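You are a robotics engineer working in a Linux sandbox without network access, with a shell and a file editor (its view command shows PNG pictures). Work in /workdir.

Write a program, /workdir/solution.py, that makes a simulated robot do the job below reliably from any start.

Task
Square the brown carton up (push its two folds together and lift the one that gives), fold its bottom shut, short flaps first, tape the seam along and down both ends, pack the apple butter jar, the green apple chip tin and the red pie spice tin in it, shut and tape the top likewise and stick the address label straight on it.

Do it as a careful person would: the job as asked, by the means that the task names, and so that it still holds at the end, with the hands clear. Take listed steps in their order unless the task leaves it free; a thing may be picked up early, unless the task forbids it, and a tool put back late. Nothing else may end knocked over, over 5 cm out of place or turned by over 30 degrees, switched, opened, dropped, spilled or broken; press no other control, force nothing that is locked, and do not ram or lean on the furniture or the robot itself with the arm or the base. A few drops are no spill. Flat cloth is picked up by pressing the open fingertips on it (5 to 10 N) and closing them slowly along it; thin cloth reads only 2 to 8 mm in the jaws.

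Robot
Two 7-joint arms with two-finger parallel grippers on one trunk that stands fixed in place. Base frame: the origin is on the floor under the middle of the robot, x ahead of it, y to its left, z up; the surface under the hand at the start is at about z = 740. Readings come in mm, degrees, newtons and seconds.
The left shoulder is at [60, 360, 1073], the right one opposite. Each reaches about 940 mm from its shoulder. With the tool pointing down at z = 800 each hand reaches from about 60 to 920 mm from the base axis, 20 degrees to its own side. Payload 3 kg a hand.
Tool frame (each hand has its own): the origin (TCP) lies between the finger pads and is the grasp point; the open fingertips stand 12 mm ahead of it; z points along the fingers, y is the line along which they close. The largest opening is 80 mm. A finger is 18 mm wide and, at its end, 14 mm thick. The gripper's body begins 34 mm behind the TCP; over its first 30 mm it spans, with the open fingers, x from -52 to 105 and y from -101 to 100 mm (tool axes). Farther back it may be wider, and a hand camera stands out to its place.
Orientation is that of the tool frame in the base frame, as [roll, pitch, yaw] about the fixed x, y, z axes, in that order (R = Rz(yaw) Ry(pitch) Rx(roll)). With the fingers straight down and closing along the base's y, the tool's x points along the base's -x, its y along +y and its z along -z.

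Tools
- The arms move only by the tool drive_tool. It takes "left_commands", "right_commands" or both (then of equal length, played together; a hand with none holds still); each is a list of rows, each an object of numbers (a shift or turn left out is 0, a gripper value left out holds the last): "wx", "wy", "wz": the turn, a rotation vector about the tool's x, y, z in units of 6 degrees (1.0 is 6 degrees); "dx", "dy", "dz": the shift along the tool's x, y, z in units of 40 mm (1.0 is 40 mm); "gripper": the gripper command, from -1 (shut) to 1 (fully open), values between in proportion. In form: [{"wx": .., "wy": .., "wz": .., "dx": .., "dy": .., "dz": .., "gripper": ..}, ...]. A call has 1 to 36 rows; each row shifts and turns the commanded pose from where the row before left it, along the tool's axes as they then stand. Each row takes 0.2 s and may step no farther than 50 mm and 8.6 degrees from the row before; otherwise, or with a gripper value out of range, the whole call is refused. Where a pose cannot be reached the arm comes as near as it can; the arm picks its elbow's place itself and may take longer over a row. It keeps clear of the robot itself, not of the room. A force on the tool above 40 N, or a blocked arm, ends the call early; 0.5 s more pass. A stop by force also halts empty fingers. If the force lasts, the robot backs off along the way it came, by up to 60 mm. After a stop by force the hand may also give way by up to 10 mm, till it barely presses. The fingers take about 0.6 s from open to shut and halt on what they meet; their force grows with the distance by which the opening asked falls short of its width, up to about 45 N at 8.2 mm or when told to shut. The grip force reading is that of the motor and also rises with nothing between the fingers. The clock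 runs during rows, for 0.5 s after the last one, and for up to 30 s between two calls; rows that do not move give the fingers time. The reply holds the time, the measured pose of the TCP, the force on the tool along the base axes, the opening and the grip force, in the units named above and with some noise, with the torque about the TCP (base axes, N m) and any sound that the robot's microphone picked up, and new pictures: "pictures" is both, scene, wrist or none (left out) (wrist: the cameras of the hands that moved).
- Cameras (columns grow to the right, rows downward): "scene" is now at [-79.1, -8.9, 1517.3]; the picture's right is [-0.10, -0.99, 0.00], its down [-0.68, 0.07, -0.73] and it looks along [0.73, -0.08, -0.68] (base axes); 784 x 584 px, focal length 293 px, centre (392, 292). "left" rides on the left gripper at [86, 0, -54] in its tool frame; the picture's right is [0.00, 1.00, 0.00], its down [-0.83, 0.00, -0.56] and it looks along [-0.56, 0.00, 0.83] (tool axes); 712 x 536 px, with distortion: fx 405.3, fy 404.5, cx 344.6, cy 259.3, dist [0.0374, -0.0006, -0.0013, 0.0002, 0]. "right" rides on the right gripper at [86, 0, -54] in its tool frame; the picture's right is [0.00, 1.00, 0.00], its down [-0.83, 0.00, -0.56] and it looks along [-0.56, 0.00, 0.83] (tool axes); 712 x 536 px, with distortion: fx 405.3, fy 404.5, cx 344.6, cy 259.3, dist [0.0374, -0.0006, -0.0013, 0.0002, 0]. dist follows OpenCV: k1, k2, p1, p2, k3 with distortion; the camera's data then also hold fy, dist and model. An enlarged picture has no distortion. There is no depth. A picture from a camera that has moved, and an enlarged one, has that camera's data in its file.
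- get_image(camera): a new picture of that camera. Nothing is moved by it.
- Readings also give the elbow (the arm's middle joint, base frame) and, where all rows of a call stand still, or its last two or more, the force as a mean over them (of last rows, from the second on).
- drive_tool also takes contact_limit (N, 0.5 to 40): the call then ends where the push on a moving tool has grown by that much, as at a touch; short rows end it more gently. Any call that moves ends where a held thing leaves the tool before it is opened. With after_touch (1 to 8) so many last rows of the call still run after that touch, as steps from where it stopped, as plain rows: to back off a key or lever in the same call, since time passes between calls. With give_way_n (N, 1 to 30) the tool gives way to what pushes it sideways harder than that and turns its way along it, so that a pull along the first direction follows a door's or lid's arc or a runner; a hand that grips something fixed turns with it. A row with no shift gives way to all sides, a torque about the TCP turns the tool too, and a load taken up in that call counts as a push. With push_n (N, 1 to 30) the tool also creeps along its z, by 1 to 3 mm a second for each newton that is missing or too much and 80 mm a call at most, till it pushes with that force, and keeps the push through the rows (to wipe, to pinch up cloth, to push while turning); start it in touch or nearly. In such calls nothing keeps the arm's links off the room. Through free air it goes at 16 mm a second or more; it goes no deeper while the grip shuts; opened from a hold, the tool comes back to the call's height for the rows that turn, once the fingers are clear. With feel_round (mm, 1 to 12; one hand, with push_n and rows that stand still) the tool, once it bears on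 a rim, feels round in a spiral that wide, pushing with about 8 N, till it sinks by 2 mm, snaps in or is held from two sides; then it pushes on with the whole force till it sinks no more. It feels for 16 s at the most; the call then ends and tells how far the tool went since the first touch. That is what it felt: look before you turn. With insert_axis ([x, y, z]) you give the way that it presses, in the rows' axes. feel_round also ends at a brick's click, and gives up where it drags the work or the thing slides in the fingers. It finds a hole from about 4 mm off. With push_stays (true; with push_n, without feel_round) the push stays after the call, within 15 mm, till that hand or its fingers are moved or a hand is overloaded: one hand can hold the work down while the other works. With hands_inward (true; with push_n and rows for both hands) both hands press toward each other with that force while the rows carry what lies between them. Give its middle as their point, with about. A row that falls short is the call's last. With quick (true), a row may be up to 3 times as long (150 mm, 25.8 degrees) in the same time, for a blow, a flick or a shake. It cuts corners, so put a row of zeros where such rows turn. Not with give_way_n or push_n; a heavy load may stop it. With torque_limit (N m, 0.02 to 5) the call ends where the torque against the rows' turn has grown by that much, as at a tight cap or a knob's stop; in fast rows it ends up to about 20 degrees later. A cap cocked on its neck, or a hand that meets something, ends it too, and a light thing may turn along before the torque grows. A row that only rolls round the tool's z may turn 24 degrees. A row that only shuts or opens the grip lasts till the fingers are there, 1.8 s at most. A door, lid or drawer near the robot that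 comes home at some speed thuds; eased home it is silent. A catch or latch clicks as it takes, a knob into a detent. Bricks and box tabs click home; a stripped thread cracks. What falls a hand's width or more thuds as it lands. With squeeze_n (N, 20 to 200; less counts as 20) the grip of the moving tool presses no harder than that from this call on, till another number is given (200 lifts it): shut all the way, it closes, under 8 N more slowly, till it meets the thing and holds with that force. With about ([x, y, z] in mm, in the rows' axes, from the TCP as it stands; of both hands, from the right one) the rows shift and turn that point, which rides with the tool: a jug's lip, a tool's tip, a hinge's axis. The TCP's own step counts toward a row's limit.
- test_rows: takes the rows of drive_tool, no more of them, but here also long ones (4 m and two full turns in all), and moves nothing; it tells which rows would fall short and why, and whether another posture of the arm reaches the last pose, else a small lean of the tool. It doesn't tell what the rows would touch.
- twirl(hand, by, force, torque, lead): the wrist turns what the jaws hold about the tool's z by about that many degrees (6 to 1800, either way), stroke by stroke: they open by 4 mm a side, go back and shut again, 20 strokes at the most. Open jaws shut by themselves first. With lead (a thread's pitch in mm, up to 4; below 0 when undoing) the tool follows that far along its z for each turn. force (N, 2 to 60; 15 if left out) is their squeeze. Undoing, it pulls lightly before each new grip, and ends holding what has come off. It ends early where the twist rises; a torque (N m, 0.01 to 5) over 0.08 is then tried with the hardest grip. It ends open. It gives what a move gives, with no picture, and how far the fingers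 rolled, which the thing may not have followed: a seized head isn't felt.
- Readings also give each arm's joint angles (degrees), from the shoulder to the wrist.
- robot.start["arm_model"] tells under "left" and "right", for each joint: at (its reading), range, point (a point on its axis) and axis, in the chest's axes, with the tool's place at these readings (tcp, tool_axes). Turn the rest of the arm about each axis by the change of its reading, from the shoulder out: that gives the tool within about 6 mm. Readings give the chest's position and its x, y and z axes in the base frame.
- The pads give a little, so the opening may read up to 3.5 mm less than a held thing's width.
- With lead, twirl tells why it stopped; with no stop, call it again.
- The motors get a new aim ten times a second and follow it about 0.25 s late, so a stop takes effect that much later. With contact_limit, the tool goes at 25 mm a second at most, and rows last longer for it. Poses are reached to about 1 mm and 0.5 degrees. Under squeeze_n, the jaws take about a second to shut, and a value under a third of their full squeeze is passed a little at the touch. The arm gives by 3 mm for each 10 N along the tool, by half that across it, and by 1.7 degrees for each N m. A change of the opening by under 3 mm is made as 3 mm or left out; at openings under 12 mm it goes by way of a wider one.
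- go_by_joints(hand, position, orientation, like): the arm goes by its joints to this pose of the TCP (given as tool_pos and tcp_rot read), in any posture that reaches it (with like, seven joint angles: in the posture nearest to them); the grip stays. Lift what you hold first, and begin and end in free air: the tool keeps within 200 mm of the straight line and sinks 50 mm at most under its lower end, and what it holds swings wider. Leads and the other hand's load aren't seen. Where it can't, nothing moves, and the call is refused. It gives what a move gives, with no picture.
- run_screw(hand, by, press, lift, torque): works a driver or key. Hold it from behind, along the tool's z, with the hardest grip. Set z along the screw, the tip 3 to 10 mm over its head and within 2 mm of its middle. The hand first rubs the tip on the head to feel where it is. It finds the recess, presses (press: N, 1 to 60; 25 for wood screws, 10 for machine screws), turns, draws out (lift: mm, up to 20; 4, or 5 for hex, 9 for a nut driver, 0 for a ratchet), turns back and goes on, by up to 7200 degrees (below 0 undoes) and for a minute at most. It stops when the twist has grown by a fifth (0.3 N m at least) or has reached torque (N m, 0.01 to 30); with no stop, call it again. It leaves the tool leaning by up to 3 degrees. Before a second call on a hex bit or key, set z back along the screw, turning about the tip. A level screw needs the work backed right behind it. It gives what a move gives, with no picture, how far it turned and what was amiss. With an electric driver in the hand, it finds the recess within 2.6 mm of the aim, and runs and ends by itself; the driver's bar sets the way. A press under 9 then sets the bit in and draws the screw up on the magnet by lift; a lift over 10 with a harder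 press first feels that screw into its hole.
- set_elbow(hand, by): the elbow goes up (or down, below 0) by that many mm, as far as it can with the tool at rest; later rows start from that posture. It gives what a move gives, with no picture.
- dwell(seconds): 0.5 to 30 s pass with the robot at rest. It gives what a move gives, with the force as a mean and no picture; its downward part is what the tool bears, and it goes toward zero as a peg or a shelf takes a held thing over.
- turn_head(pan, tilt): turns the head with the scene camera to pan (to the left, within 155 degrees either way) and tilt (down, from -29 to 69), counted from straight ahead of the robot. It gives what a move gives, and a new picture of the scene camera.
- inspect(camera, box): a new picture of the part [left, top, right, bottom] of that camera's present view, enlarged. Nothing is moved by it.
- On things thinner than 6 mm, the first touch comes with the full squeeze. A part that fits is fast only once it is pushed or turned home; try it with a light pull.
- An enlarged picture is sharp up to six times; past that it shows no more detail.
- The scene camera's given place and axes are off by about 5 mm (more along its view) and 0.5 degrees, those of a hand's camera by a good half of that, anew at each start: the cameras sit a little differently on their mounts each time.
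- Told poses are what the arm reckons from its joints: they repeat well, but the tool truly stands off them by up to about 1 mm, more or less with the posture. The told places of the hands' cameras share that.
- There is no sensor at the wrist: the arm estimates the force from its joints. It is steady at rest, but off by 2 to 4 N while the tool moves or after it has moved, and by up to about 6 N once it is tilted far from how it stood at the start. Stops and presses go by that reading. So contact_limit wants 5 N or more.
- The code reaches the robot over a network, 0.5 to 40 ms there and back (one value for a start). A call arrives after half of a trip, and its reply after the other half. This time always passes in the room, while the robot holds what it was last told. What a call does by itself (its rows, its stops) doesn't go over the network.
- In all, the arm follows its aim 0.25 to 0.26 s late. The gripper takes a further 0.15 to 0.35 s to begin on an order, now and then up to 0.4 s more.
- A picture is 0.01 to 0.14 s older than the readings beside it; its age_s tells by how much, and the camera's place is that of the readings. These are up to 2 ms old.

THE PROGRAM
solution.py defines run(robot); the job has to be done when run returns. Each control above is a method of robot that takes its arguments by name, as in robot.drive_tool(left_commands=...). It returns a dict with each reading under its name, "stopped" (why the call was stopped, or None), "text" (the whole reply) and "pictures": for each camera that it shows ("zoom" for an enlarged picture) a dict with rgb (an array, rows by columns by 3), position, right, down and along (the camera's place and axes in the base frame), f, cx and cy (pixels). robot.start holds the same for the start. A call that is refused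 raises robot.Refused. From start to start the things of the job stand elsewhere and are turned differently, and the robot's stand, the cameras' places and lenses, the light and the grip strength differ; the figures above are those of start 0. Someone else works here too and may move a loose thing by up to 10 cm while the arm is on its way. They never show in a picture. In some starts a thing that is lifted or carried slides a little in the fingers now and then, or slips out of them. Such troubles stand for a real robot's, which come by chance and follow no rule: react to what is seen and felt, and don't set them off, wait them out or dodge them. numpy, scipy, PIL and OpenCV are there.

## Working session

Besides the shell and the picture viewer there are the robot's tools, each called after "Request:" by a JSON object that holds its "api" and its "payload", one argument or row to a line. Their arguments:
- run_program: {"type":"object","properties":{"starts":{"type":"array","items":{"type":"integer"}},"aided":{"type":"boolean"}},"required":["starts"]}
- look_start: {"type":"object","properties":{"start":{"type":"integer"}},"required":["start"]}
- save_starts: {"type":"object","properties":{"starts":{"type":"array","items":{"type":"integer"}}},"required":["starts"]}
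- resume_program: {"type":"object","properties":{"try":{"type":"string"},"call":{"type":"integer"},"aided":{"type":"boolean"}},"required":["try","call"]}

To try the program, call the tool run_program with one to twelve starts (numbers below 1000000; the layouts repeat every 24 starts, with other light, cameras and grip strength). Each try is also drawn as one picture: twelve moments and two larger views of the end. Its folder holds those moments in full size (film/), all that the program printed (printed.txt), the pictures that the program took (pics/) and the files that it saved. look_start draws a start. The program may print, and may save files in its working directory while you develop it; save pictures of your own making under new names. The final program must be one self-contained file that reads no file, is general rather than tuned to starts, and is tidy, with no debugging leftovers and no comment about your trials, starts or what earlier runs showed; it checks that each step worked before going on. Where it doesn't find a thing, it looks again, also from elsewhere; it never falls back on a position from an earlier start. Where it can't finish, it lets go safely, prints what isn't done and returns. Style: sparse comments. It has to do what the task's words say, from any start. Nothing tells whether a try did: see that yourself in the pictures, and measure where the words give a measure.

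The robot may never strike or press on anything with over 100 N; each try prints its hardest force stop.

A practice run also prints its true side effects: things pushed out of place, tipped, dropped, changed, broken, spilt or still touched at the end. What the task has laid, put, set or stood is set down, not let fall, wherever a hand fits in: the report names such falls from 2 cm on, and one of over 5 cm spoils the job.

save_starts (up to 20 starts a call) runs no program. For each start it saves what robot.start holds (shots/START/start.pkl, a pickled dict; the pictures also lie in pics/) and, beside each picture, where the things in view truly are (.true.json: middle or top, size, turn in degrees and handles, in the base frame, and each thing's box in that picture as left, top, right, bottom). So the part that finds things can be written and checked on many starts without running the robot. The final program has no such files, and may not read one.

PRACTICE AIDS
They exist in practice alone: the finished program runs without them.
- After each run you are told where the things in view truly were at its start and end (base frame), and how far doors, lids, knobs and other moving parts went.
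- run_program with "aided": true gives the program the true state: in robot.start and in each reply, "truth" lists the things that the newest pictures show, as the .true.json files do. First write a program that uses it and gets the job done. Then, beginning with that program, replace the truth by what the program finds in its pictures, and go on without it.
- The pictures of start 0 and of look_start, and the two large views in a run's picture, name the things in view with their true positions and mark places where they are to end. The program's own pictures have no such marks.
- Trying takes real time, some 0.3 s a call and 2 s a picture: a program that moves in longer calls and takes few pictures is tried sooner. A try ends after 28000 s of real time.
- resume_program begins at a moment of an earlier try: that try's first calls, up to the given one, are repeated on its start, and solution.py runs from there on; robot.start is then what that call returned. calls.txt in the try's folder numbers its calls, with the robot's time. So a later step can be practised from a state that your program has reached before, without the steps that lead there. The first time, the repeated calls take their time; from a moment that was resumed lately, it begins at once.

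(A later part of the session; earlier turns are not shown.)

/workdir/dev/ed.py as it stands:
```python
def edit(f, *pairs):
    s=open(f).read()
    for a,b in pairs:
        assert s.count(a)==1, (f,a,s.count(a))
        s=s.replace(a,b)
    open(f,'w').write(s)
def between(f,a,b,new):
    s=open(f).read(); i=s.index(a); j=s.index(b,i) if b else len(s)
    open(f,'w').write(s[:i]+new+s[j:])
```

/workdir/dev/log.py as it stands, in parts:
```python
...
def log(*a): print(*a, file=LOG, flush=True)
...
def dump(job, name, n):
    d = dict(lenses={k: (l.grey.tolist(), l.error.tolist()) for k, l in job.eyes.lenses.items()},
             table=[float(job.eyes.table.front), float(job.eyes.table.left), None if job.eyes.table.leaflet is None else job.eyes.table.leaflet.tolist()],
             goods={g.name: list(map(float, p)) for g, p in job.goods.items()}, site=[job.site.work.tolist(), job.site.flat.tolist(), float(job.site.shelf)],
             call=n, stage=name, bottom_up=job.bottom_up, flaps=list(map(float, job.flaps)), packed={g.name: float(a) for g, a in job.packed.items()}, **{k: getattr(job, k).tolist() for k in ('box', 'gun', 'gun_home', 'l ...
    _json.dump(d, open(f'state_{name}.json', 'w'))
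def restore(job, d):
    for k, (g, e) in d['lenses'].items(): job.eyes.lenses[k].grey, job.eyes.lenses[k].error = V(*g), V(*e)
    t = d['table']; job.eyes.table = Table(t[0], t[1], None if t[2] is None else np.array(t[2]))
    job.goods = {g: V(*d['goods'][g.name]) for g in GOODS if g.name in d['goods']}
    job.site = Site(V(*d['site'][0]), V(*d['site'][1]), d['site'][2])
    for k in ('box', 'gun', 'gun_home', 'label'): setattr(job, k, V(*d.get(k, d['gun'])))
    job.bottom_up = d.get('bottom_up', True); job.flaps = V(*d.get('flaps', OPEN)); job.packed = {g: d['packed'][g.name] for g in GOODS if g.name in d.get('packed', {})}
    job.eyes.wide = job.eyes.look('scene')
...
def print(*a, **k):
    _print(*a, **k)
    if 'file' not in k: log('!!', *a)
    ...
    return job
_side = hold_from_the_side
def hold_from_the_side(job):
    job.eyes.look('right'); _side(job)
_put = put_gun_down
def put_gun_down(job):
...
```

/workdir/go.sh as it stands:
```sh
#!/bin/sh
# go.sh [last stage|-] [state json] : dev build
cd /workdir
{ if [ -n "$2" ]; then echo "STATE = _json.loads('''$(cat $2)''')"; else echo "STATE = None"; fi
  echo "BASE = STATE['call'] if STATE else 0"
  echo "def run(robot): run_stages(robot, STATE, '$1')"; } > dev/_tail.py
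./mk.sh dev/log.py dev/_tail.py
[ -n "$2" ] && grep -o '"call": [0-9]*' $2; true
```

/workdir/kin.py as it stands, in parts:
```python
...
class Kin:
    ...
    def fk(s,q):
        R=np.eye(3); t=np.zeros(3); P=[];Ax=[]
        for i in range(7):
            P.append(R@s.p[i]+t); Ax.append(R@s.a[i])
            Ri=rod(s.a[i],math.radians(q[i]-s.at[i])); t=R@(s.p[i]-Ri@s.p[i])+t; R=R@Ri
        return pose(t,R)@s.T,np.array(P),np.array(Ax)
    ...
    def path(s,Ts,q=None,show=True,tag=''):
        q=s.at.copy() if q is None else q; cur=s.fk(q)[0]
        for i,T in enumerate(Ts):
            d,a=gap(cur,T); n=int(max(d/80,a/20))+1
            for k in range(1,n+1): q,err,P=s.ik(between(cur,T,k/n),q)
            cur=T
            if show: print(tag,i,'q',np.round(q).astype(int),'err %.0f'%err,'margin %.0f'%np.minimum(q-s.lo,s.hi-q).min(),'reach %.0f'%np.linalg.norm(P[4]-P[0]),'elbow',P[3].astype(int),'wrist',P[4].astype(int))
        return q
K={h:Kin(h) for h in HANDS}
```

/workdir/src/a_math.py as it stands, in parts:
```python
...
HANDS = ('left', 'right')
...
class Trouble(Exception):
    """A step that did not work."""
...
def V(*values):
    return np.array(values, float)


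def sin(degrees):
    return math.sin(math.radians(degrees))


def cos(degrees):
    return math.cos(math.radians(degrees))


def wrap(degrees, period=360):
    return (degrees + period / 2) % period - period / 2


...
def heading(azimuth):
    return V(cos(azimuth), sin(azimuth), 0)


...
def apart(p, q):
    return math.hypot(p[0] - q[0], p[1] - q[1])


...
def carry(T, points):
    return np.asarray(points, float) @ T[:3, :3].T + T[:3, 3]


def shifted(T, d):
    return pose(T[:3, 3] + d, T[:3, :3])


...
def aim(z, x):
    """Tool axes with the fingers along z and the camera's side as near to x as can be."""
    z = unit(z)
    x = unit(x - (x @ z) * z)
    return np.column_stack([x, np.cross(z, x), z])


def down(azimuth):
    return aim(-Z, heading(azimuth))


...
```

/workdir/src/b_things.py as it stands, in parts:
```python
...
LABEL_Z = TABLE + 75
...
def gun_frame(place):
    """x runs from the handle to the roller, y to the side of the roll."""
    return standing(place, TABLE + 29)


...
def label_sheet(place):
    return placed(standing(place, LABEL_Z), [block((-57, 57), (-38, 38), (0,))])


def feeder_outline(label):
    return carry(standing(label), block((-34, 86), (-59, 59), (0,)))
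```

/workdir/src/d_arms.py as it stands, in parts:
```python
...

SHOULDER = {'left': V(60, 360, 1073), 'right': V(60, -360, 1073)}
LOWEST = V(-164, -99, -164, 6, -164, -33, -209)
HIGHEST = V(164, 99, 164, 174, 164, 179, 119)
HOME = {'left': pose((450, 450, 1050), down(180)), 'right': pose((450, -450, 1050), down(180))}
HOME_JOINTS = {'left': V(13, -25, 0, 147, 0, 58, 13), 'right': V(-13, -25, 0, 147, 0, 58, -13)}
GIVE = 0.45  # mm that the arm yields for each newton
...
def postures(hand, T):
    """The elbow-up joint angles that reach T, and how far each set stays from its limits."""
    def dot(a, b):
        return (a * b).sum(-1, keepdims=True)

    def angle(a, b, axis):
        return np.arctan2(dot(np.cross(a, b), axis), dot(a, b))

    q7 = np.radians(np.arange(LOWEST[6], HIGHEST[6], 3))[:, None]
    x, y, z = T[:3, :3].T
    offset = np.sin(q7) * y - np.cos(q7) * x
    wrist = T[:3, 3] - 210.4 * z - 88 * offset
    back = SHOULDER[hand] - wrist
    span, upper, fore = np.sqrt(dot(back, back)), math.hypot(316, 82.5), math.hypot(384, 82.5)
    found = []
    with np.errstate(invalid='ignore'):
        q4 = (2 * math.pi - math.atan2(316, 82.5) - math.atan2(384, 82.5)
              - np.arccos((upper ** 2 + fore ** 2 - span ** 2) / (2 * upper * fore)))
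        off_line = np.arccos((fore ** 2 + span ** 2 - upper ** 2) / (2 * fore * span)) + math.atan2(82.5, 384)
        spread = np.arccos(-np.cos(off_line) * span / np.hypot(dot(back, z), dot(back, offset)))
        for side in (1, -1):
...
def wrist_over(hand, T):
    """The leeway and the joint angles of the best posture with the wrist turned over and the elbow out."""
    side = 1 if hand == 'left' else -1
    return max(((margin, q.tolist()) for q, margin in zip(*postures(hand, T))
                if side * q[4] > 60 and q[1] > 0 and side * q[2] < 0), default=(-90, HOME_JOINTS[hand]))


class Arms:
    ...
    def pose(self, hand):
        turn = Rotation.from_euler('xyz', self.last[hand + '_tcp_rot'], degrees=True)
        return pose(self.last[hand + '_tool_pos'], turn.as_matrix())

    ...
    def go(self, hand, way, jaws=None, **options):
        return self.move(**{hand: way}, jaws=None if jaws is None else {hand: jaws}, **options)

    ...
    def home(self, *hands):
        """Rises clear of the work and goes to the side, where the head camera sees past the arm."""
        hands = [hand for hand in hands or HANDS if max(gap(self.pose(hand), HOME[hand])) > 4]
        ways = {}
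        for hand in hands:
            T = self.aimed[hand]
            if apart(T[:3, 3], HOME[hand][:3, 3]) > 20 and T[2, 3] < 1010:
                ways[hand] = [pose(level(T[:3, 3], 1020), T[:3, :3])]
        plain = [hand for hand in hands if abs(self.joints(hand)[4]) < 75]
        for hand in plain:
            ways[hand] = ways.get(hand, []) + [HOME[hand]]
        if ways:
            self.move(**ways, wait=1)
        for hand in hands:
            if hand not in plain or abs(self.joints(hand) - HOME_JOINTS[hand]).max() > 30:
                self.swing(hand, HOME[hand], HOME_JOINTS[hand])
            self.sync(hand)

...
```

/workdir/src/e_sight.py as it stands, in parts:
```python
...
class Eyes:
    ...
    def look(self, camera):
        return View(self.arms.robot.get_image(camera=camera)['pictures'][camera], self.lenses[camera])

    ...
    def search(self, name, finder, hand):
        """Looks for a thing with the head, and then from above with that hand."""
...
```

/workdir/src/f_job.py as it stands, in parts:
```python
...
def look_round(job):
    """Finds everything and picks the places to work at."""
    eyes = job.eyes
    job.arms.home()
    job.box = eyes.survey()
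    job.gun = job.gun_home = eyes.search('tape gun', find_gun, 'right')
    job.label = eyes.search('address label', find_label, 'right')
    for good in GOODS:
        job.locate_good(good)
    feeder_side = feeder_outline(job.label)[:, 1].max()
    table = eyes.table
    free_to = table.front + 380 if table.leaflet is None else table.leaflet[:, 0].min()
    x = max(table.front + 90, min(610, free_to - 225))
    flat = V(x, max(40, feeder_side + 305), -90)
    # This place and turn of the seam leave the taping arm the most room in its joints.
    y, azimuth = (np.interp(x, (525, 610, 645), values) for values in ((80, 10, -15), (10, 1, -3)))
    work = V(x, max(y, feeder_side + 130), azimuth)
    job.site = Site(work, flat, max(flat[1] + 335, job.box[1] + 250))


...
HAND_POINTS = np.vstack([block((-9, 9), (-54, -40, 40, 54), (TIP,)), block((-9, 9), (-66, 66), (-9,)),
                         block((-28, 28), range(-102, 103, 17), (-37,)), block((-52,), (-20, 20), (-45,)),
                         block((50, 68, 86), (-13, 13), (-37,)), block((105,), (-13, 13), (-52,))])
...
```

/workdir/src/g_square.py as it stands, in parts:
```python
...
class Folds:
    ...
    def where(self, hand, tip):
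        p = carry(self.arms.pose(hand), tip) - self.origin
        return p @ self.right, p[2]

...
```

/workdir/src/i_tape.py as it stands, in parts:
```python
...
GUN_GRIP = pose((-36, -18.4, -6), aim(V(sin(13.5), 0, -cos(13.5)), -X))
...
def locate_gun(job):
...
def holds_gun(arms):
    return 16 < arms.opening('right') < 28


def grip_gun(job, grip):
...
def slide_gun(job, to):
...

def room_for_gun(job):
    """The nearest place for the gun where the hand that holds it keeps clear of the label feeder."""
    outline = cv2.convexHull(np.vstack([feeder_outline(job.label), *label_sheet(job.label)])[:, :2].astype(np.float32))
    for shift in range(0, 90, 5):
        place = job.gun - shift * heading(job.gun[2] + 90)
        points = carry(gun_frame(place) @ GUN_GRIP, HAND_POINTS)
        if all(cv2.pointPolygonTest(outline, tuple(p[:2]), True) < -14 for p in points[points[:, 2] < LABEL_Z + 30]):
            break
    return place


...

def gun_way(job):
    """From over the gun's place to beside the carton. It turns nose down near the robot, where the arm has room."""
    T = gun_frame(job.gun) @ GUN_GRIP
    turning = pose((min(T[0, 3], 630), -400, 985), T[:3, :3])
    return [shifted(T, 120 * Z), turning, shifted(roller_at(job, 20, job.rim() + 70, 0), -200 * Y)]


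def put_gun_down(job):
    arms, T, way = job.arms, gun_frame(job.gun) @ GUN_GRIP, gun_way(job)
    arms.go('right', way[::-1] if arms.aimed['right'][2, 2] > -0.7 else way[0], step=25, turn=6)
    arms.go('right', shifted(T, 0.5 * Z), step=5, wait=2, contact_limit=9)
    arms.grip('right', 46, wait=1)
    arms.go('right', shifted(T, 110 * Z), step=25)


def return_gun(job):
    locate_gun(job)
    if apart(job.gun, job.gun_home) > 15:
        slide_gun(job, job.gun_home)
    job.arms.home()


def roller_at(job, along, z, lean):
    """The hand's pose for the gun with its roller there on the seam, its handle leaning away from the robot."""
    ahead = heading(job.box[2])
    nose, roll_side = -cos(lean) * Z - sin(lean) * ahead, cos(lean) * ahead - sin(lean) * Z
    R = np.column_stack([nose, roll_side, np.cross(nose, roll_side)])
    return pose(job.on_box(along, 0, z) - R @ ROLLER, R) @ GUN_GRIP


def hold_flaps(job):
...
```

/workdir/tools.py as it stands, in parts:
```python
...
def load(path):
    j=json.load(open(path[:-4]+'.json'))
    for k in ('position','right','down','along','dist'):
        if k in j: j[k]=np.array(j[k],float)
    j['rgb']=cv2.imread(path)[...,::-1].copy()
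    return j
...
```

```bash
cd /workdir && cat > t11.py <<'E'
from lib import *
for hinge,az in ((V(595,97,944),2),(V(568,131,885),0),(V(480,180,885),0),(V(600,40,885),0),(V(505,120,944),10)):
    way=heading(az); R = aim(cos(20) * way - sin(20) * Z, np.cross(Z, way)); T = pose(hinge - 47 * R[:, 2], R)
    for name,P in (('pre',shifted(T, 130 * Z - 110 * R[:, 2])),('mid',shifted(T, -55 * R[:, 2])),('T',T)):
        q,m=postures('left',P)
        print(name,P[:3,3],'wrist_over',wrist_over('left',P)[0].__round__(),np.round(wrist_over('left',P)[1]))
        for sel in (q[:,4]>60, q[:,4]<-60, abs(q[:,4])<=60):
            if sel.any(): k=np.argmax(np.where(sel,m,-99)); print('     ',round(m[k]),np.round(q[k]))
E
python3 t11.py; sed -n '/^226/,/^226/p' runs/059_start7/calls.txt | head -3; grep -n "go_by" runs/059_start7/calls.txt | tail -3
```

```text
pre [ 447.6   91.9 1127.7] wrist_over -90 [ 13. -25.   0. 147.   0.  58.  13.]
      21 [ 11. -44. -45. 153.  82.  12. -29.]
      20 [ 29. -76. -82. 154. -81.  11.  94.]
      17 [ 22. -55. -54. 157.  60.  -0. -14.]
mid [499.2  93.7 978.9] wrist_over 24 [  65.   13. -106.  150.  123.   57.  -53.]
      34 [ 50. -49. -88. 140. 129.   9. -98.]
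      8 [  51.  -73. -102.  134. -156.    0. -200.]
      8 [ 52. -68. -98. 158.  -1. -25.  13.]
T [550.9  95.5 960.1] wrist_over 32 [  9.   7. -45. 142. 128.  50. -59.]
      37 [  67.  -31. -101.  137.  127.   24.  -83.]
      7 [  60.  -77. -104.  128. -157.    4. -200.]
      4 [  65.  -69. -102.  150.   -1.  -29.   13.]
pre [ 420.5  131.  1068.7] wrist_over 3 [  63.   88. -110.  171.  140.  107.   -5.]
      24 [  26.  -58.  -62.  150.  140.   -5. -101.]
      15 [  28.  -61.  -84.  149. -147.   -6. -194.]
      7 [ 31. -73. -62. 167.  59. -21. -23.]
mid [472.2 131.  919.9] wrist_over 18 [ -2.   1. -38. 156. 131.  53. -71.]
      26 [  51.  -46.  -96.  148.  137.   20. -110.]
      1 [  45.  -84. -109.  143. -163.    8. -206.]
      -3 [  53.  -79. -106.  164.    1.  -36.   -2.]
T [523.8 131.  901.1] wrist_over 26 [-14.   9. -21. 148. 138.  54. -71.]
      27 [-80.  13.  45. 147. 136.  46. -80.]
      0 [  54.  -90. -110.  136. -163.   13. -209.]
      -6 [  65.  -83. -108.  155.    1.  -39.   -2.]
pre [ 332.5  180.  1068.7] wrist_over -90 [ 13. -25.   0. 147.   0.  58.  13.]
      12 [   8.  -73.  -56.  162.  152.  -15. -116.]
      12 [   3.  -62.  -75.  162. -152.  -15. -191.]
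      -12 [-11. -80. -86. 186. -60.  11.  61.]
mid [384.2 180.  919.9] wrist_over -3 [  76.   36. -109.  177.  138.   79.  -53.]
      14 [  29.  -65.  -95.  160.  150.    8. -143.]
      -7 [  81.   91.  -60.  180. -171.  100.   -2.]
      -6 [  31.  -91. -103.  180.   24.  -37.  -32.]
T [435.8 180.  901.1] wrist_over 7 [  70.   13. -104.  167.  139.   65.  -68.]
      17 [  45.  -54.  -98.  157.  145.   21. -128.]
      -11 [  78.   90.  -65.  172. -175.   93.   -5.]
      -11 [  48.  -91. -110.  172.    8.  -44.  -20.]
pre [ 452.5   40.  1068.7] wrist_over 21 [  49.   59. -109.  153.  125.   95.  -23.]
      27 [ 28. -46. -67. 147.  88.   8. -47.]
      26 [ 34. -69. -95. 148. -80.  -0.  88.]
      22 [ 33. -61. -71. 152.  58.  -6. -26.]
mid [504.2  40.  919.9] wrist_over 32 [-16.  12. -30. 142. 123.  57. -62.]
      41 [  58.  -56. -101.  133.  122.   10. -101.]
      4 [  55.  -80. -109.  124. -160.   -3. -203.]
      11 [  54.  -77. -105.  150.    0.  -22.    1.]
T [555.8  40.  901.1] wrist_over 37 [-35.  18.  -6. 134. 127.  52. -65.]
      41 [-87.  27.  47. 131. 123.  36. -77.]
      3 [  63.  -84. -110.  117. -161.   -0. -203.]
      8 [  65.  -80. -107.  142.    0.  -25.    1.]
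pre [ 359.7   94.4 1127.7] wrist_over -90 [ 13. -25.   0. 147.   0.  58.  13.]
      15 [-84. -38.  16. 159.  85.  77. -29.]
      1 [  23.  -57.  -77.  135. -162.  -32. -176.]
      12 [-18. -49. -38. 162.  59.  38. -17.]
mid [410.6 103.4 978.9] wrist_over 13 [  53.   39. -108.  161.  114.   92.  -47.]
      16 [  38.  -77.  -88.  140.  147.  -17. -140.]
      14 [  25.  -83. -108.  160.  -74.    8.   58.]
      12 [ 27. -65. -80. 162.  58.   1. -41.]
T [461.5 112.3 960.1] wrist_over 19 [  63.   13. -110.  155.  113.   66.  -56.]
      28 [ 45. -69. -86. 146. 108.  -5. -92.]
      6 [  48.  -72. -106.  135. -158.  -10. -203.]
      17 [ 43. -78. -86. 157.  58. -14. -47.]
226 495.6 s go_by_joints
227 497.1 s drive_tool
228 498.4 s drive_tool
217:217 480.5 s go_by_joints
226:226 495.6 s go_by_joints
235:235 518.2 s go_by_joints
```

```bash
cd /workdir && cat kin.py | head -50; cat aik.py | head -60; grep -n "def hang_by_flap" -A12 runs/056_start7/solution.py
```

```text
import sys, pickle
sys.path.insert(0,'/workdir/dev')
from base import *
M=pickle.load(open('/workdir/shots/0/start.pkl','rb'))['arm_model']
def rod(a,t):
    K=np.array([[0,-a[2],a[1]],[a[2],0,-a[0]],[-a[1],a[0],0]]); return np.eye(3)+math.sin(t)*K+(1-math.cos(t))*K@K
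class Kin:
    def __init__(s,h):
        m=M[h]; s.at=V(*m['at']); s.lo,s.hi=np.array(m['range']).T; s.p=np.array(m['point'])+V(0,0,1073); s.a=[unit(a) for a in m['axis']]
        R=np.array(m['tool_axes']).T; s.T=pose(V(*m['tcp'])+V(0,0,1073),Rot.from_matrix(R).as_matrix())
    def fk(s,q):
        R=np.eye(3); t=np.zeros(3); P=[];Ax=[]
        for i in range(7):
            P.append(R@s.p[i]+t); Ax.append(R@s.a[i])
            Ri=rod(s.a[i],math.radians(q[i]-s.at[i])); t=R@(s.p[i]-Ri@s.p[i])+t; R=R@Ri
        return pose(t,R)@s.T,np.array(P),np.array(Ax)
    def ik(s,T,q0,n=80,margin=4):
        q=np.array(q0,float); mid=(s.lo+s.hi)/2; half=(s.hi-s.lo)/2
        for k in range(n):
            F,P,Ax=s.fk(q); e=np.r_[T[:3,3]-F[:3,3],300*Rot.from_matrix(T[:3,:3]@F[:3,:3].T).as_rotvec()]
            if np.linalg.norm(e)<.3 and k>8: break
            J=np.vstack([np.cross(Ax,F[:3,3]-P).T,300*Ax.T])*math.pi/180
            x=(q-mid)/half; W=np.diag(1/(1+30*x**10))
            Jp=W@J.T@np.linalg.inv(J@W@J.T+.02*np.eye(6))
            dq=Jp@e+(np.eye(7)-Jp@J)@(-4*x**5*(k<n-15))
            dq*=min(1,15/np.abs(dq).max()); q=np.clip(q+dq,s.lo+margin,s.hi-margin)
        F,P,_=s.fk(q)
        d,a=gap(F,T)
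        return q,d+5*a,P
    def path(s,Ts,q=None,show=True,tag=''):
        q=s.at.copy() if q is None else q; cur=s.fk(q)[0]
        for i,T in enumerate(Ts):
            d,a=gap(cur,T); n=int(max(d/80,a/20))+1
            for k in range(1,n+1): q,err,P=s.ik(between(cur,T,k/n),q)
            cur=T
            if show: print(tag,i,'q',np.round(q).astype(int),'err %.0f'%err,'margin %.0f'%np.minimum(q-s.lo,s.hi-q).min(),'reach %.0f'%np.linalg.norm(P[4]-P[0]),'elbow',P[3].astype(int),'wrist',P[4].astype(int))
        return q
K={h:Kin(h) for h in HANDS}
import sys; sys.path.insert(0,'/workdir')
from kin import *
exec(open('/workdir/dev/s1.py').read()); exec(open('/workdir/dev/s3.py').read())
LO=V(-164,-99,-164,6,-164,-33,-209); HI=V(164,99,164,174,164,179,119)
SH={'left':V(60,360,1073),'right':V(60,-360,1073)}
def dot(a,b): return (a*b).sum(-1)
def nrm(a): return a/np.linalg.norm(a,axis=-1,keepdims=True)
def sols(h,T,step=3):
    """all postures (n,7), elbows, over joint 7"""
    q7=np.arange(-209,119.1,step); t=np.radians(q7)[:,None]
    x,y,z=T[:3,:3].T
    x6=np.cos(t)*-x+np.sin(t)*y*SG
    p6=T[:3,3]-210.4*z-88*x6
    z6=np.cross(x6,z)*1.0
    v=SH[h]-p6; L=np.linalg.norm(v,axis=1)
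    a,b=math.hypot(316,82.5),math.hypot(384,82.5)
    with np.errstate(invalid='ignore'):
        A246=np.arccos((a*a+b*b-L*L)/(2*a*b)); A462=np.arccos((b*b+L*L-a*a)/(2*b*L))
        q4=-(A246+math.atan2(316,82.5)+math.atan2(384,82.5)-2*np.pi)
        ang=A462+math.atan2(82.5,384)
        u=v/L[:,None]; cz,cx=dot(u,z[None]),dot(u,x6); r=np.hypot(cz,cx); ph=np.arctan2(cx,cz)
        d=np.arccos(-np.cos(ang)/r)
    out=[]
    for sg in (1,-1):
        q6=(ph+sg*d+np.pi/2)%(2*np.pi)-np.pi/2
        z5=np.cos(q6)[:,None]*z+np.sin(q6)[:,None]*x6
        n=nrm(v-dot(v,z5)[:,None]*z5)
        p4=p6-384*z5+82.5*n
        z3=np.cos(q4)[:,None]*z5-np.sin(q4)[:,None]*n
        x3=np.sin(q4)[:,None]*z5+np.cos(q4)[:,None]*n
        ax4=np.cross(z3,x3)
        ax6=np.cross(z5[:,:]*0+z,x6)
        q5=np.arctan2(dot(np.cross(ax4,-ax6),z5),dot(ax4,-ax6))
        for s2 in (1,-1):
            q2=s2*np.arccos(np.clip(z3[:,2],-1,1)); q1=np.arctan2(s2*z3[:,1],s2*z3[:,0])
            ax2=np.stack([-np.sin(q1),np.cos(q1),0*q1],1)
            q3=np.arctan2(dot(np.cross(ax2,ax4),z3),dot(ax2,ax4))
            out.append(np.c_[np.degrees(np.c_[q1,q2,q3,q4,q5,q6]),q7,p4,p6])
    o=np.vstack(out); o=o[np.isfinite(o).all(1)]
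    m=np.minimum(o[:,:7]-LO,HI-o[:,:7]); m[:,3]=np.minimum(m[:,3]*2,o[:,3]-35)
    m=m.min(1)
    return o[m>0],m[m>0]
SG=1
def dense(Ts,mm=25,deg=6):
    out=[Ts[0]]; idx=[0]
    for A,B in zip(Ts,Ts[1:]):
        d,a=gap(A,B); n=int(max(d/mm,a/deg))+1
        out+=[between(A,B,k/n) for k in range(1,n+1)]; idx.append(len(out)-1)
    return out,idx
def best(h,Ts,jump=14,minz=900,step=2):
    D,idx=dense(Ts); prev=None; back=[]
    for i,T in enumerate(D):
        o,m=sols(h,T,step); k=o[:,9]>minz; o,m=o[k],m[k]
        if not len(o): return -1,i,None
        if prev is None: val=m; b=None
        else:
            d=np.abs(o[:,None,:7]-prev[None,:,:7]).max(2)
            c=np.where(d<jump,pv[None]-d*1e-3,-1); b=c.argmax(1); val=np.minimum(c.max(1),m+1e-3*0)
            if val.max()<=0: return -1,i,None
        back.append((o,b)); prev,pv=o,val
1064:def hang_by_flap(job, hinge, way):
1065-    """Pinches a level flap whose hinge lies along `way` from the hand, lifts the carton and lets it hang."""
1066-    arms = job.arms
1067-    R = aim(cos(20) * way - sin(20) * Z, np.cross(Z, way))
1068-    T = pose(hinge - 47 * R[:, 2], R)
1069-    arms.go('left', [shifted(T, 70 * Z - 70 * R[:, 2]), shifted(T, -55 * R[:, 2])], jaws=78)
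1070-    arms.go('left', T, step=15)
1071-    if not 1 < arms.grip('left', 0, wait=3) < 7:
1072-        raise Trouble('the fingers missed the flap')
1073-    return T
1074-
1075-
1076-def stand_bottom_up(job):
```

```bash
cd /workdir && cat > t11.py <<'E'
from kin import *
np.set_printoptions(precision=2, suppress=True)
for q in ((-27,19,61,149,-137,63,62),(-66,-66,105,150,8,-29,-21),(-14,9,-21,148,138,54,-71),(-24,-59,66,162,-1,-5,-33)):
    T,P,_=K['left'].fk(V(*q)); print(q,T[:3,3],'x',T[:3,0],'z',T[:3,2],'elbow',P[3].round(),'wrist',P[4].round())
E
python3 t11.py; grep -n "^22[5-8]" -A1 runs/059_start7/calls.txt | head; grep -h "hang_by_flap" runs/055_start0/log.txt runs/056_start2/log.txt runs/055_start3/log.txt| cut -c1-150
```

```text
(-27, 19, 61, 149, -137, 63, 62) [519.47 127.21 900.67] x [-0.04  1.   -0.01] z [ 0.94  0.03 -0.35] elbow [ 218.  360. 1359.] wrist [ 351.  164. 1045.]
(-66, -66, 105, 150, 8, -29, -21) [548.65  95.01 957.76] x [-0.03  1.    0.  ] z [ 0.94  0.03 -0.35] elbow [  12.   56. 1182.] wrist [ 341.  170. 1001.]
(-14, 9, -21, 148, 138, 54, -71) [520.38 596.53 908.17] x [ 0.02 -1.   -0.  ] z [ 0.94  0.02 -0.33] elbow [ 175.  419. 1373.] wrist [ 353.  564. 1055.]
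(-24, -59, 66, 162, -1, -5, -33) [ 448.87   90.86 1132.87] x [-0.03  1.    0.  ] z [ 0.94  0.03 -0.34] elbow [-141.  188. 1265.] wrist [ 236.  159. 1158.]
225:225 492.3 s drive_tool
226:226 495.6 s go_by_joints
227:227 497.1 s drive_tool
228:228 498.4 s drive_tool
229-229 500.3 s drive_tool
94 [200.5] drive stand_bottom_up:1081>hang_by_flap:1069 |l p466.3,-33.0,919.3 F-1.9,-2.8,-0.4 o78.0 g0 q-47,-76,110,142,27,-8,-22 
95 [201.8] drive stand_bottom_up:1081>hang_by_flap:1070 |l p518.3,-32.8,899.7 F-2.7,-3.0,-0.8 o78.0 g0 q-58,-78,112,135,25,-12,-22 
96 [203.8] drive stand_bottom_up:1081>hang_by_flap:1071 |l p517.9,-33.4,901.2 F-3.0,-3.1,2.9 o3.4 g45 q-57,-79,112,135,25,-12,-21 
209 [476.9] drive stand_upright:1455>hang_by_flap:1069 |l p497.0,97.5,980.1 F-2.1,-3.8,-0.5 o78.2 g0 q-18,-6,58,149,-122,43,63 
210 [479.0] drive stand_upright:1455>hang_by_flap:1070 |l p547.6,97.6,961.4 F-2.3,-3.8,-0.7 o78.2 g0 q-19,8,55,142,-130,50,59 
211 [481.1] drive stand_upright:1455>hang_by_flap:1071 |l p547.6,97.1,966.6 F-5.5,-1.9,11.3 o3.6 g44 q-19,8,55,143,-130,52,59 
88 [187.0] drive stand_bottom_up:1081>hang_by_flap:1069 |l p469.7,34.9,920.7 F4.0,0.3,0.0 o77.8 g0 q-52,-69,117,147,50,-18,-45 
89 [188.3] drive stand_bottom_up:1081>hang_by_flap:1070 |l p521.6,36.9,901.9 F1.5,1.5,1.7 o77.8 g0 q-64,-69,120,141,44,-23,-44 
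90 [190.3] drive stand_bottom_up:1081>hang_by_flap:1071 |l p521.3,37.1,903.2 F0.8,1.7,3.4 o3.4 g44 q-64,-70,120,141,45,-23,-44 
216 [480.9] drive stand_upright:1458>hang_by_flap:1069 |l p498.2,95.6,980.9 F2.1,1.7,-0.2 o77.4 g0 q-17,-6,57,148,-122,44,62 
217 [482.2] drive stand_upright:1458>hang_by_flap:1070 |l p550.6,97.4,961.4 F0.8,0.8,1.9 o77.4 g0 q-18,9,54,142,-129,51,58 
218 [484.4] drive stand_upright:1458>hang_by_flap:1071 |l p550.2,97.3,966.4 F-3.0,2.7,12.6 o3.5 g45 q-18,8,54,142,-129,52,59 
94 [195.8] drive stand_bottom_up:1081>hang_by_flap:1069 |l p467.8,55.9,921.3 F2.8,-3.8,0.2 o78.0 g0 q-56,-62,120,151,46,-27,-46 
95 [197.1] drive stand_bottom_up:1081>hang_by_flap:1070 |l p519.9,55.5,902.3 F1.2,-2.3,-0.9 o78.0 g0 q-68,-64,122,144,39,-31,-44 
96 [198.8] drive stand_bottom_up:1081>hang_by_flap:1071 |l p519.7,56.1,903.8 F2.0,-2.6,3.0 o4.0 g30 q-68,-65,122,144,40,-31,-43 
219 [488.1] drive stand_upright:1455>hang_by_flap:1069 |l p498.6,93.9,980.5 F2.1,-3.1,-0.7 o78.2 g0 q-16,-5,56,148,-120,45,61 
220 [489.5] drive stand_upright:1455>hang_by_flap:1070 |l p550.5,96.3,961.5 F1.0,-2.3,-2.0 o78.2 g0 q-18,9,53,142,-128,51,58 
221 [491.4] drive stand_upright:1455>hang_by_flap:1071 |l p550.2,96.1,965.1 F-1.3,0.4,6.8 o4.3 g30 q-17,9,54,142,-128,52,58 
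```

```bash
cd /workdir && python3 - <<'E'
import pickle,numpy as np
M=pickle.load(open('/workdir/shots/0/start.pkl','rb'))['arm_model']
for h in M:
    if h in('left','right'): print(h,np.round(M[h]['range']).tolist(),np.round(M[h]['axis'],1).tolist())
E
cat > /tmp/e.py <<'E'
import sys; sys.path.insert(0,'/workdir/dev')
from ed import *
edit('/workdir/src/d_arms.py',
("SHOULDER = {'left': V(60, 360, 1073), 'right': V(60, -360, 1073)}\n", "SHOULDER = V(60, -360, 1073)  # the right one; the left arm and its joint angles are its mirror image\n"),
("HOME_JOINTS = {'left': V(13, -25, 0, 147, 0, 58, 13), 'right': V(-13, -25, 0, 147, 0, 58, -13)}", "HOME_JOINTS = V(-13, -25, 0, 147, 0, 58, -13)"),
("""    q7 = np.radians(""", """    if hand == 'left':
        T = np.diag([1, -1, 1, 1]) @ T @ np.diag([1, -1, 1, 1])
    q7 = np.radians("""),
("back = SHOULDER[hand] - wrist", "back = SHOULDER - wrist"),
("""    side = 1 if hand == 'left' else -1
    return max(((margin, q.tolist()) for q, margin in zip(*postures(hand, T))
                if side * q[4] > 60 and q[1] > 0 and side * q[2] < 0), default=(-90, HOME_JOINTS[hand]))""",
"""    return max(((margin, q.tolist()) for q, margin in zip(*postures(hand, T)) if q[4] < -60 and min(q[1], q[2]) > 0),
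               default=(-90, HOME_JOINTS))"""),
("HOME_JOINTS[hand]).max()", "HOME_JOINTS).max()"),
("HOME[hand], HOME_JOINTS[hand])", "HOME[hand], HOME_JOINTS)"))
E
python3 /tmp/e.py; cat > t11.py <<'E'
from lib import *
import kin
rng=np.random.default_rng(0)
for h in HANDS:
    for k in range(3):
        q=V(*rng.uniform((-40,0,-40,70,-140,10,-180),(40,50,40,150,140,100,100)))
        T=kin.K[h].fk(q)[0]; Q,m=postures(h,T); print(h,q.round(),abs(Q-q).max(1).min().round())
for hinge,az in ((V(595,97,944),2),(V(568,131,885),0),(V(480,180,885),0),(V(600,40,885),0),(V(505,120,944),10)):
    way=heading(az); R = aim(cos(20) * way - sin(20) * Z, np.cross(Z, way)); T = pose(hinge - 47 * R[:, 2], R)
    for name,P in (('pre',shifted(T, 130 * Z - 110 * R[:, 2])),('pre2',shifted(T, 50 * Z - 80 * R[:, 2])),('mid',shifted(T, -55 * R[:, 2])),('T',T)):
        q,m=postures('left',P); sel=q[:,4]<-60; k=np.argmax(np.where(sel,m,-99))
        print(name,P[:3,3],'wrist_over',wrist_over('left',P)[0].__round__(),np.round(wrist_over('left',P)[1]), round(m[k]),np.round(q[k]))
E
python3 t11.py; grep -h "go_by\|take_label" runs/055_start0/log.txt runs/056_start2/log.txt runs/055_start3/log.txt | grep -A1 take_label | cut -c1-140 | grep go_by
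```

```text
left [[-164.0, 164.0], [-99.0, 99.0], [-164.0, 164.0], [6.0, 174.0], [-164.0, 164.0], [-33.0, 179.0], [-209.0, 119.0]] [[0.0, 0.0, -1.0], [0.2, 1.0, 0.0], [0.2, -0.0, -1.0], [0.3, 1.0, 0.0], [-0.7, 0.2, 0.6], [0.3, 1.0, -0.0], [0.0, 0.0, 1.0]]
right [[-164.0, 164.0], [-99.0, 99.0], [-164.0, 164.0], [6.0, 174.0], [-164.0, 164.0], [-33.0, 179.0], [-209.0, 119.0]] [[0.0, 0.0, 1.0], [-0.1, 1.0, 0.0], [-0.2, -0.0, 1.0], [-0.2, 1.0, -0.0], [0.8, 0.2, -0.5], [-0.2, 1.0, 0.0], [0.0, 0.0, -1.0]]
left [ 11.  13. -37.  71.  88.  92. -10.] 46.0
left [  18.   27.   35.  135. -139.   87. -171.] 2.0
left [  18.    9.   29.  113.  -56.   48. -172.] 10.0
right [-30.  34.  12. 119. -33. 100.  95.] 2.0
right [  15.   33.   15.  101. -102.   75.  -33.] 17.0
right [-15.  24.  31. 145. -40.  61. -90.] 4.0
pre [ 447.6   91.9 1127.7] wrist_over -90 [-13. -25.   0. 147.   0.  58. -13.] 20 [-13. -45.  47. 154. -80.  10.  28.]
pre2 [ 475.7   92.8 1037.4] wrist_over 17 [ -62.   52.  108.  157. -127.   85.   28.] 31 [ -40.  -53.   74.  143. -123.    0.   88.]
mid [499.2  93.7 978.9] wrist_over 24 [ -63.   15.  104.  150. -124.   59.   52.] 31 [ -49.  -42.   87.  142. -124.   15.   88.]
T [550.9  95.5 960.1] wrist_over 33 [  18.    6.   18.  141. -127.   47.   61.] 37 [ -67.  -29.  101.  137. -127.   25.   82.]
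pre [ 420.5  131.  1068.7] wrist_over 3 [ -63.   90.  109.  171. -141.  108.    4.] 23 [ -25.  -58.   61.  151. -134.   -4.   94.]
pre2 [448.7 131.  978.4] wrist_over 10 [ -71.   41.  108.  164. -133.   76.   40.] 21 [ -35.  -44.   77.  153. -132.   15.   97.]
mid [472.2 131.  919.9] wrist_over 18 [ -40.    2.   79.  156. -132.   54.   70.] 23 [ -52.  -31.   95.  151. -132.   31.   94.]
T [523.8 131.  901.1] wrist_over 26 [  32.    9.    3.  148. -137.   52.   73.] 28 [  87.   15.  -51.  146. -136.   44.   82.]
pre [ 332.5  180.  1068.7] wrist_over -90 [-13. -25.   0. 147.   0.  58. -13.] 11 [  -9.  -75.   54.  163. -144.  -15.  106.]
pre2 [360.7 180.  978.4] wrist_over -10 [ -82.   69.  108.  184. -141.   94.   25.] 7 [ -15.  -62.   70.  167. -135.    3.  109.]
mid [384.2 180.  919.9] wrist_over -3 [ -75.   37.  108.  177. -138.   80.   52.] 8 [ -27.  -48.   84.  166. -131.   20.  109.]
T [435.8 180.  901.1] wrist_over 8 [ -74.   11.  109.  166. -138.   63.   70.] 13 [ -45.  -33.   91.  161. -136.   34.  103.]
pre [ 452.5   40.  1068.7] wrist_over 21 [ -49.   61.  109.  153. -126.   97.   22.] 27 [-30. -50.  68. 147. -85.   4.  46.]
pre2 [480.7  40.  978.4] wrist_over 28 [ -44.    5.   92.  146. -116.   54.   55.] 35 [ -47.  -48.   89.  139. -112.   10.   82.]
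mid [504.2  40.  919.9] wrist_over 33 [  35.   11.   11.  141. -122.   54.   64.] 37 [ -64.  -35.  109.  137. -117.   27.   82.]
T [555.8  40.  901.1] wrist_over 36 [  29.   19.   12.  134. -128.   53.   64.] 41 [  84.   26.  -44.  131. -123.   38.   76.]
pre [ 359.7   94.4 1127.7] wrist_over -90 [-13. -25.   0. 147.   0.  58. -13.] 15 [ 67. -37.  -2. 159. -81.  68.  28.]
pre2 [ 387.5   99.3 1037.4] wrist_over 9 [ -44.   74.  110.  165. -125.  123.   28.] 13 [ 11. -33.  44. 161. -82.  39.  43.]
mid [410.6 103.4 978.9] wrist_over 13 [ -52.   42.  106.  161. -116.   95.   46.] 15 [-24. -46.  75. 159. -84.  19.  58.]
T [461.5 112.3 960.1] wrist_over 19 [ -60.   16.  106.  155. -114.   69.   55.] 28 [ -45.  -69.   86.  146. -107.   -5.   91.]
380 [865.0] go_by take_label:1597>swing:627 |r p588.4,-384.3,972.9 F-1.8,0.3,-0.5 o79.9 g0 q-93,40,76,136,-122,2,-21 
393 [896.8] go_by home:648>swing:627 |r p449.9,-450.5,1050.3 F-1.0,0.5,-0.3 o20.4 g0 q-13,-24,0,147,0,57,-13 
395 [880.5] go_by take_label:1601>swing:627 |r p634.2,-284.4,973.3 F-0.4,2.4,-0.6 o80.0 g0 q-82,66,86,136,-122,39,-24 
408 [911.6] go_by home:648>swing:627 |r p450.3,-449.8,1050.0 F1.8,0.9,-0.3 o20.3 g0 q-12,-24,-1,147,-0,57,-13 
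400 [889.8] go_by take_label:1597>swing:627 |l p559.6,-241.4,973.3 F1.3,-1.0,-0.5 o80.0 g0 q74,41,-25,88,-44,35,2 
413 [920.2] go_by home:648>swing:627 |l p449.6,450.3,1050.2 F0.4,-0.1,-0.5 o20.4 g0 q5,-26,-18,147,-9,58,-6 
```

```bash
cd /workdir && cat > /tmp/e.py <<'E'
import sys; sys.path.insert(0,'/workdir/dev')
from ed import *
between('/workdir/src/i_tape.py', "def room_for_gun(job):", "def gun_way(job):", '''def room_for_gun(job, near):
    """The nearest place for the gun where the hand that holds it keeps clear of the label feeder."""
    outline = cv2.convexHull(np.vstack([feeder_outline(job.label), *label_sheet(job.label)])[:, :2].astype(np.float32))
    for shift in range(0, 90, 5):
        place = near - shift * Y
        points = carry(gun_frame(place) @ GUN_GRIP, HAND_POINTS)
        if all(cv2.pointPolygonTest(outline, tuple(p[:2]), True) < -14 for p in points[points[:, 2] < LABEL_Z + 30]):
            break
    return place


def take_gun(job):
    """Lifts the gun from wherever it lies; job.gun is then where it is to be put down."""
    locate_gun(job)
    if job.gun_home is None:
        job.gun_home = job.gun
    place = room_for_gun(job, job.gun)
    if apart(place, job.gun) > 7:
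        slide_gun(job, place)
        locate_gun(job)
    T = grip_gun(job, GUN_GRIP)
    job.arms.go('right', shifted(T, 120 * Z), step=15, wait=2)
    if not holds_gun(job.arms):
        raise Trouble('the tape gun slipped out of the fingers')
    job.gun = room_for_gun(job, job.gun_home)


''')
between('/workdir/src/i_tape.py', "def return_gun(job):", "def roller_at(", '''def return_gun(job):
    locate_gun(job)
    if apart(job.gun, job.gun_home) > 100 or abs(wrap(job.gun[2] - job.gun_home[2])) > 20:
        take_gun(job)
        put_gun_down(job)
        locate_gun(job)
    if apart(job.gun, job.gun_home) > 15:
        slide_gun(job, job.gun_home)
        job.gun = job.eyes.search('tape gun', find_gun, 'right')
    job.arms.home()
    if apart(job.gun, job.gun_home) > 25:
        raise Trouble('the tape gun is not back in its place')


''')
edit('/workdir/src/f_job.py', ("job.gun = job.gun_home = eyes.search", "job.gun = eyes.search"))
edit('/workdir/dev/log.py', ("**{k: getattr(job, k).tolist() for k in ('box', 'gun', 'gun_home', 'label')})", "**{k: getattr(job, k).tolist() for k in ('box', 'gun', 'gun_home', 'label') if getattr(job, k) is not None})"),
 ("    for k in ('box', 'gun', 'gun_home', 'label'): setattr(job, k, V(*d.get(k, d['gun'])))", "    for k in ('box', 'gun', 'gun_home', 'label'): setattr(job, k, V(*d[k]) if k in d else None)"),
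 ("""_side = hold_from_the_side
def hold_from_the_side(job):
    job.eyes.look('right'); _side(job)
""", ""))
E
python3 /tmp/e.py; ./go.sh -
```

```text
(no output)
```

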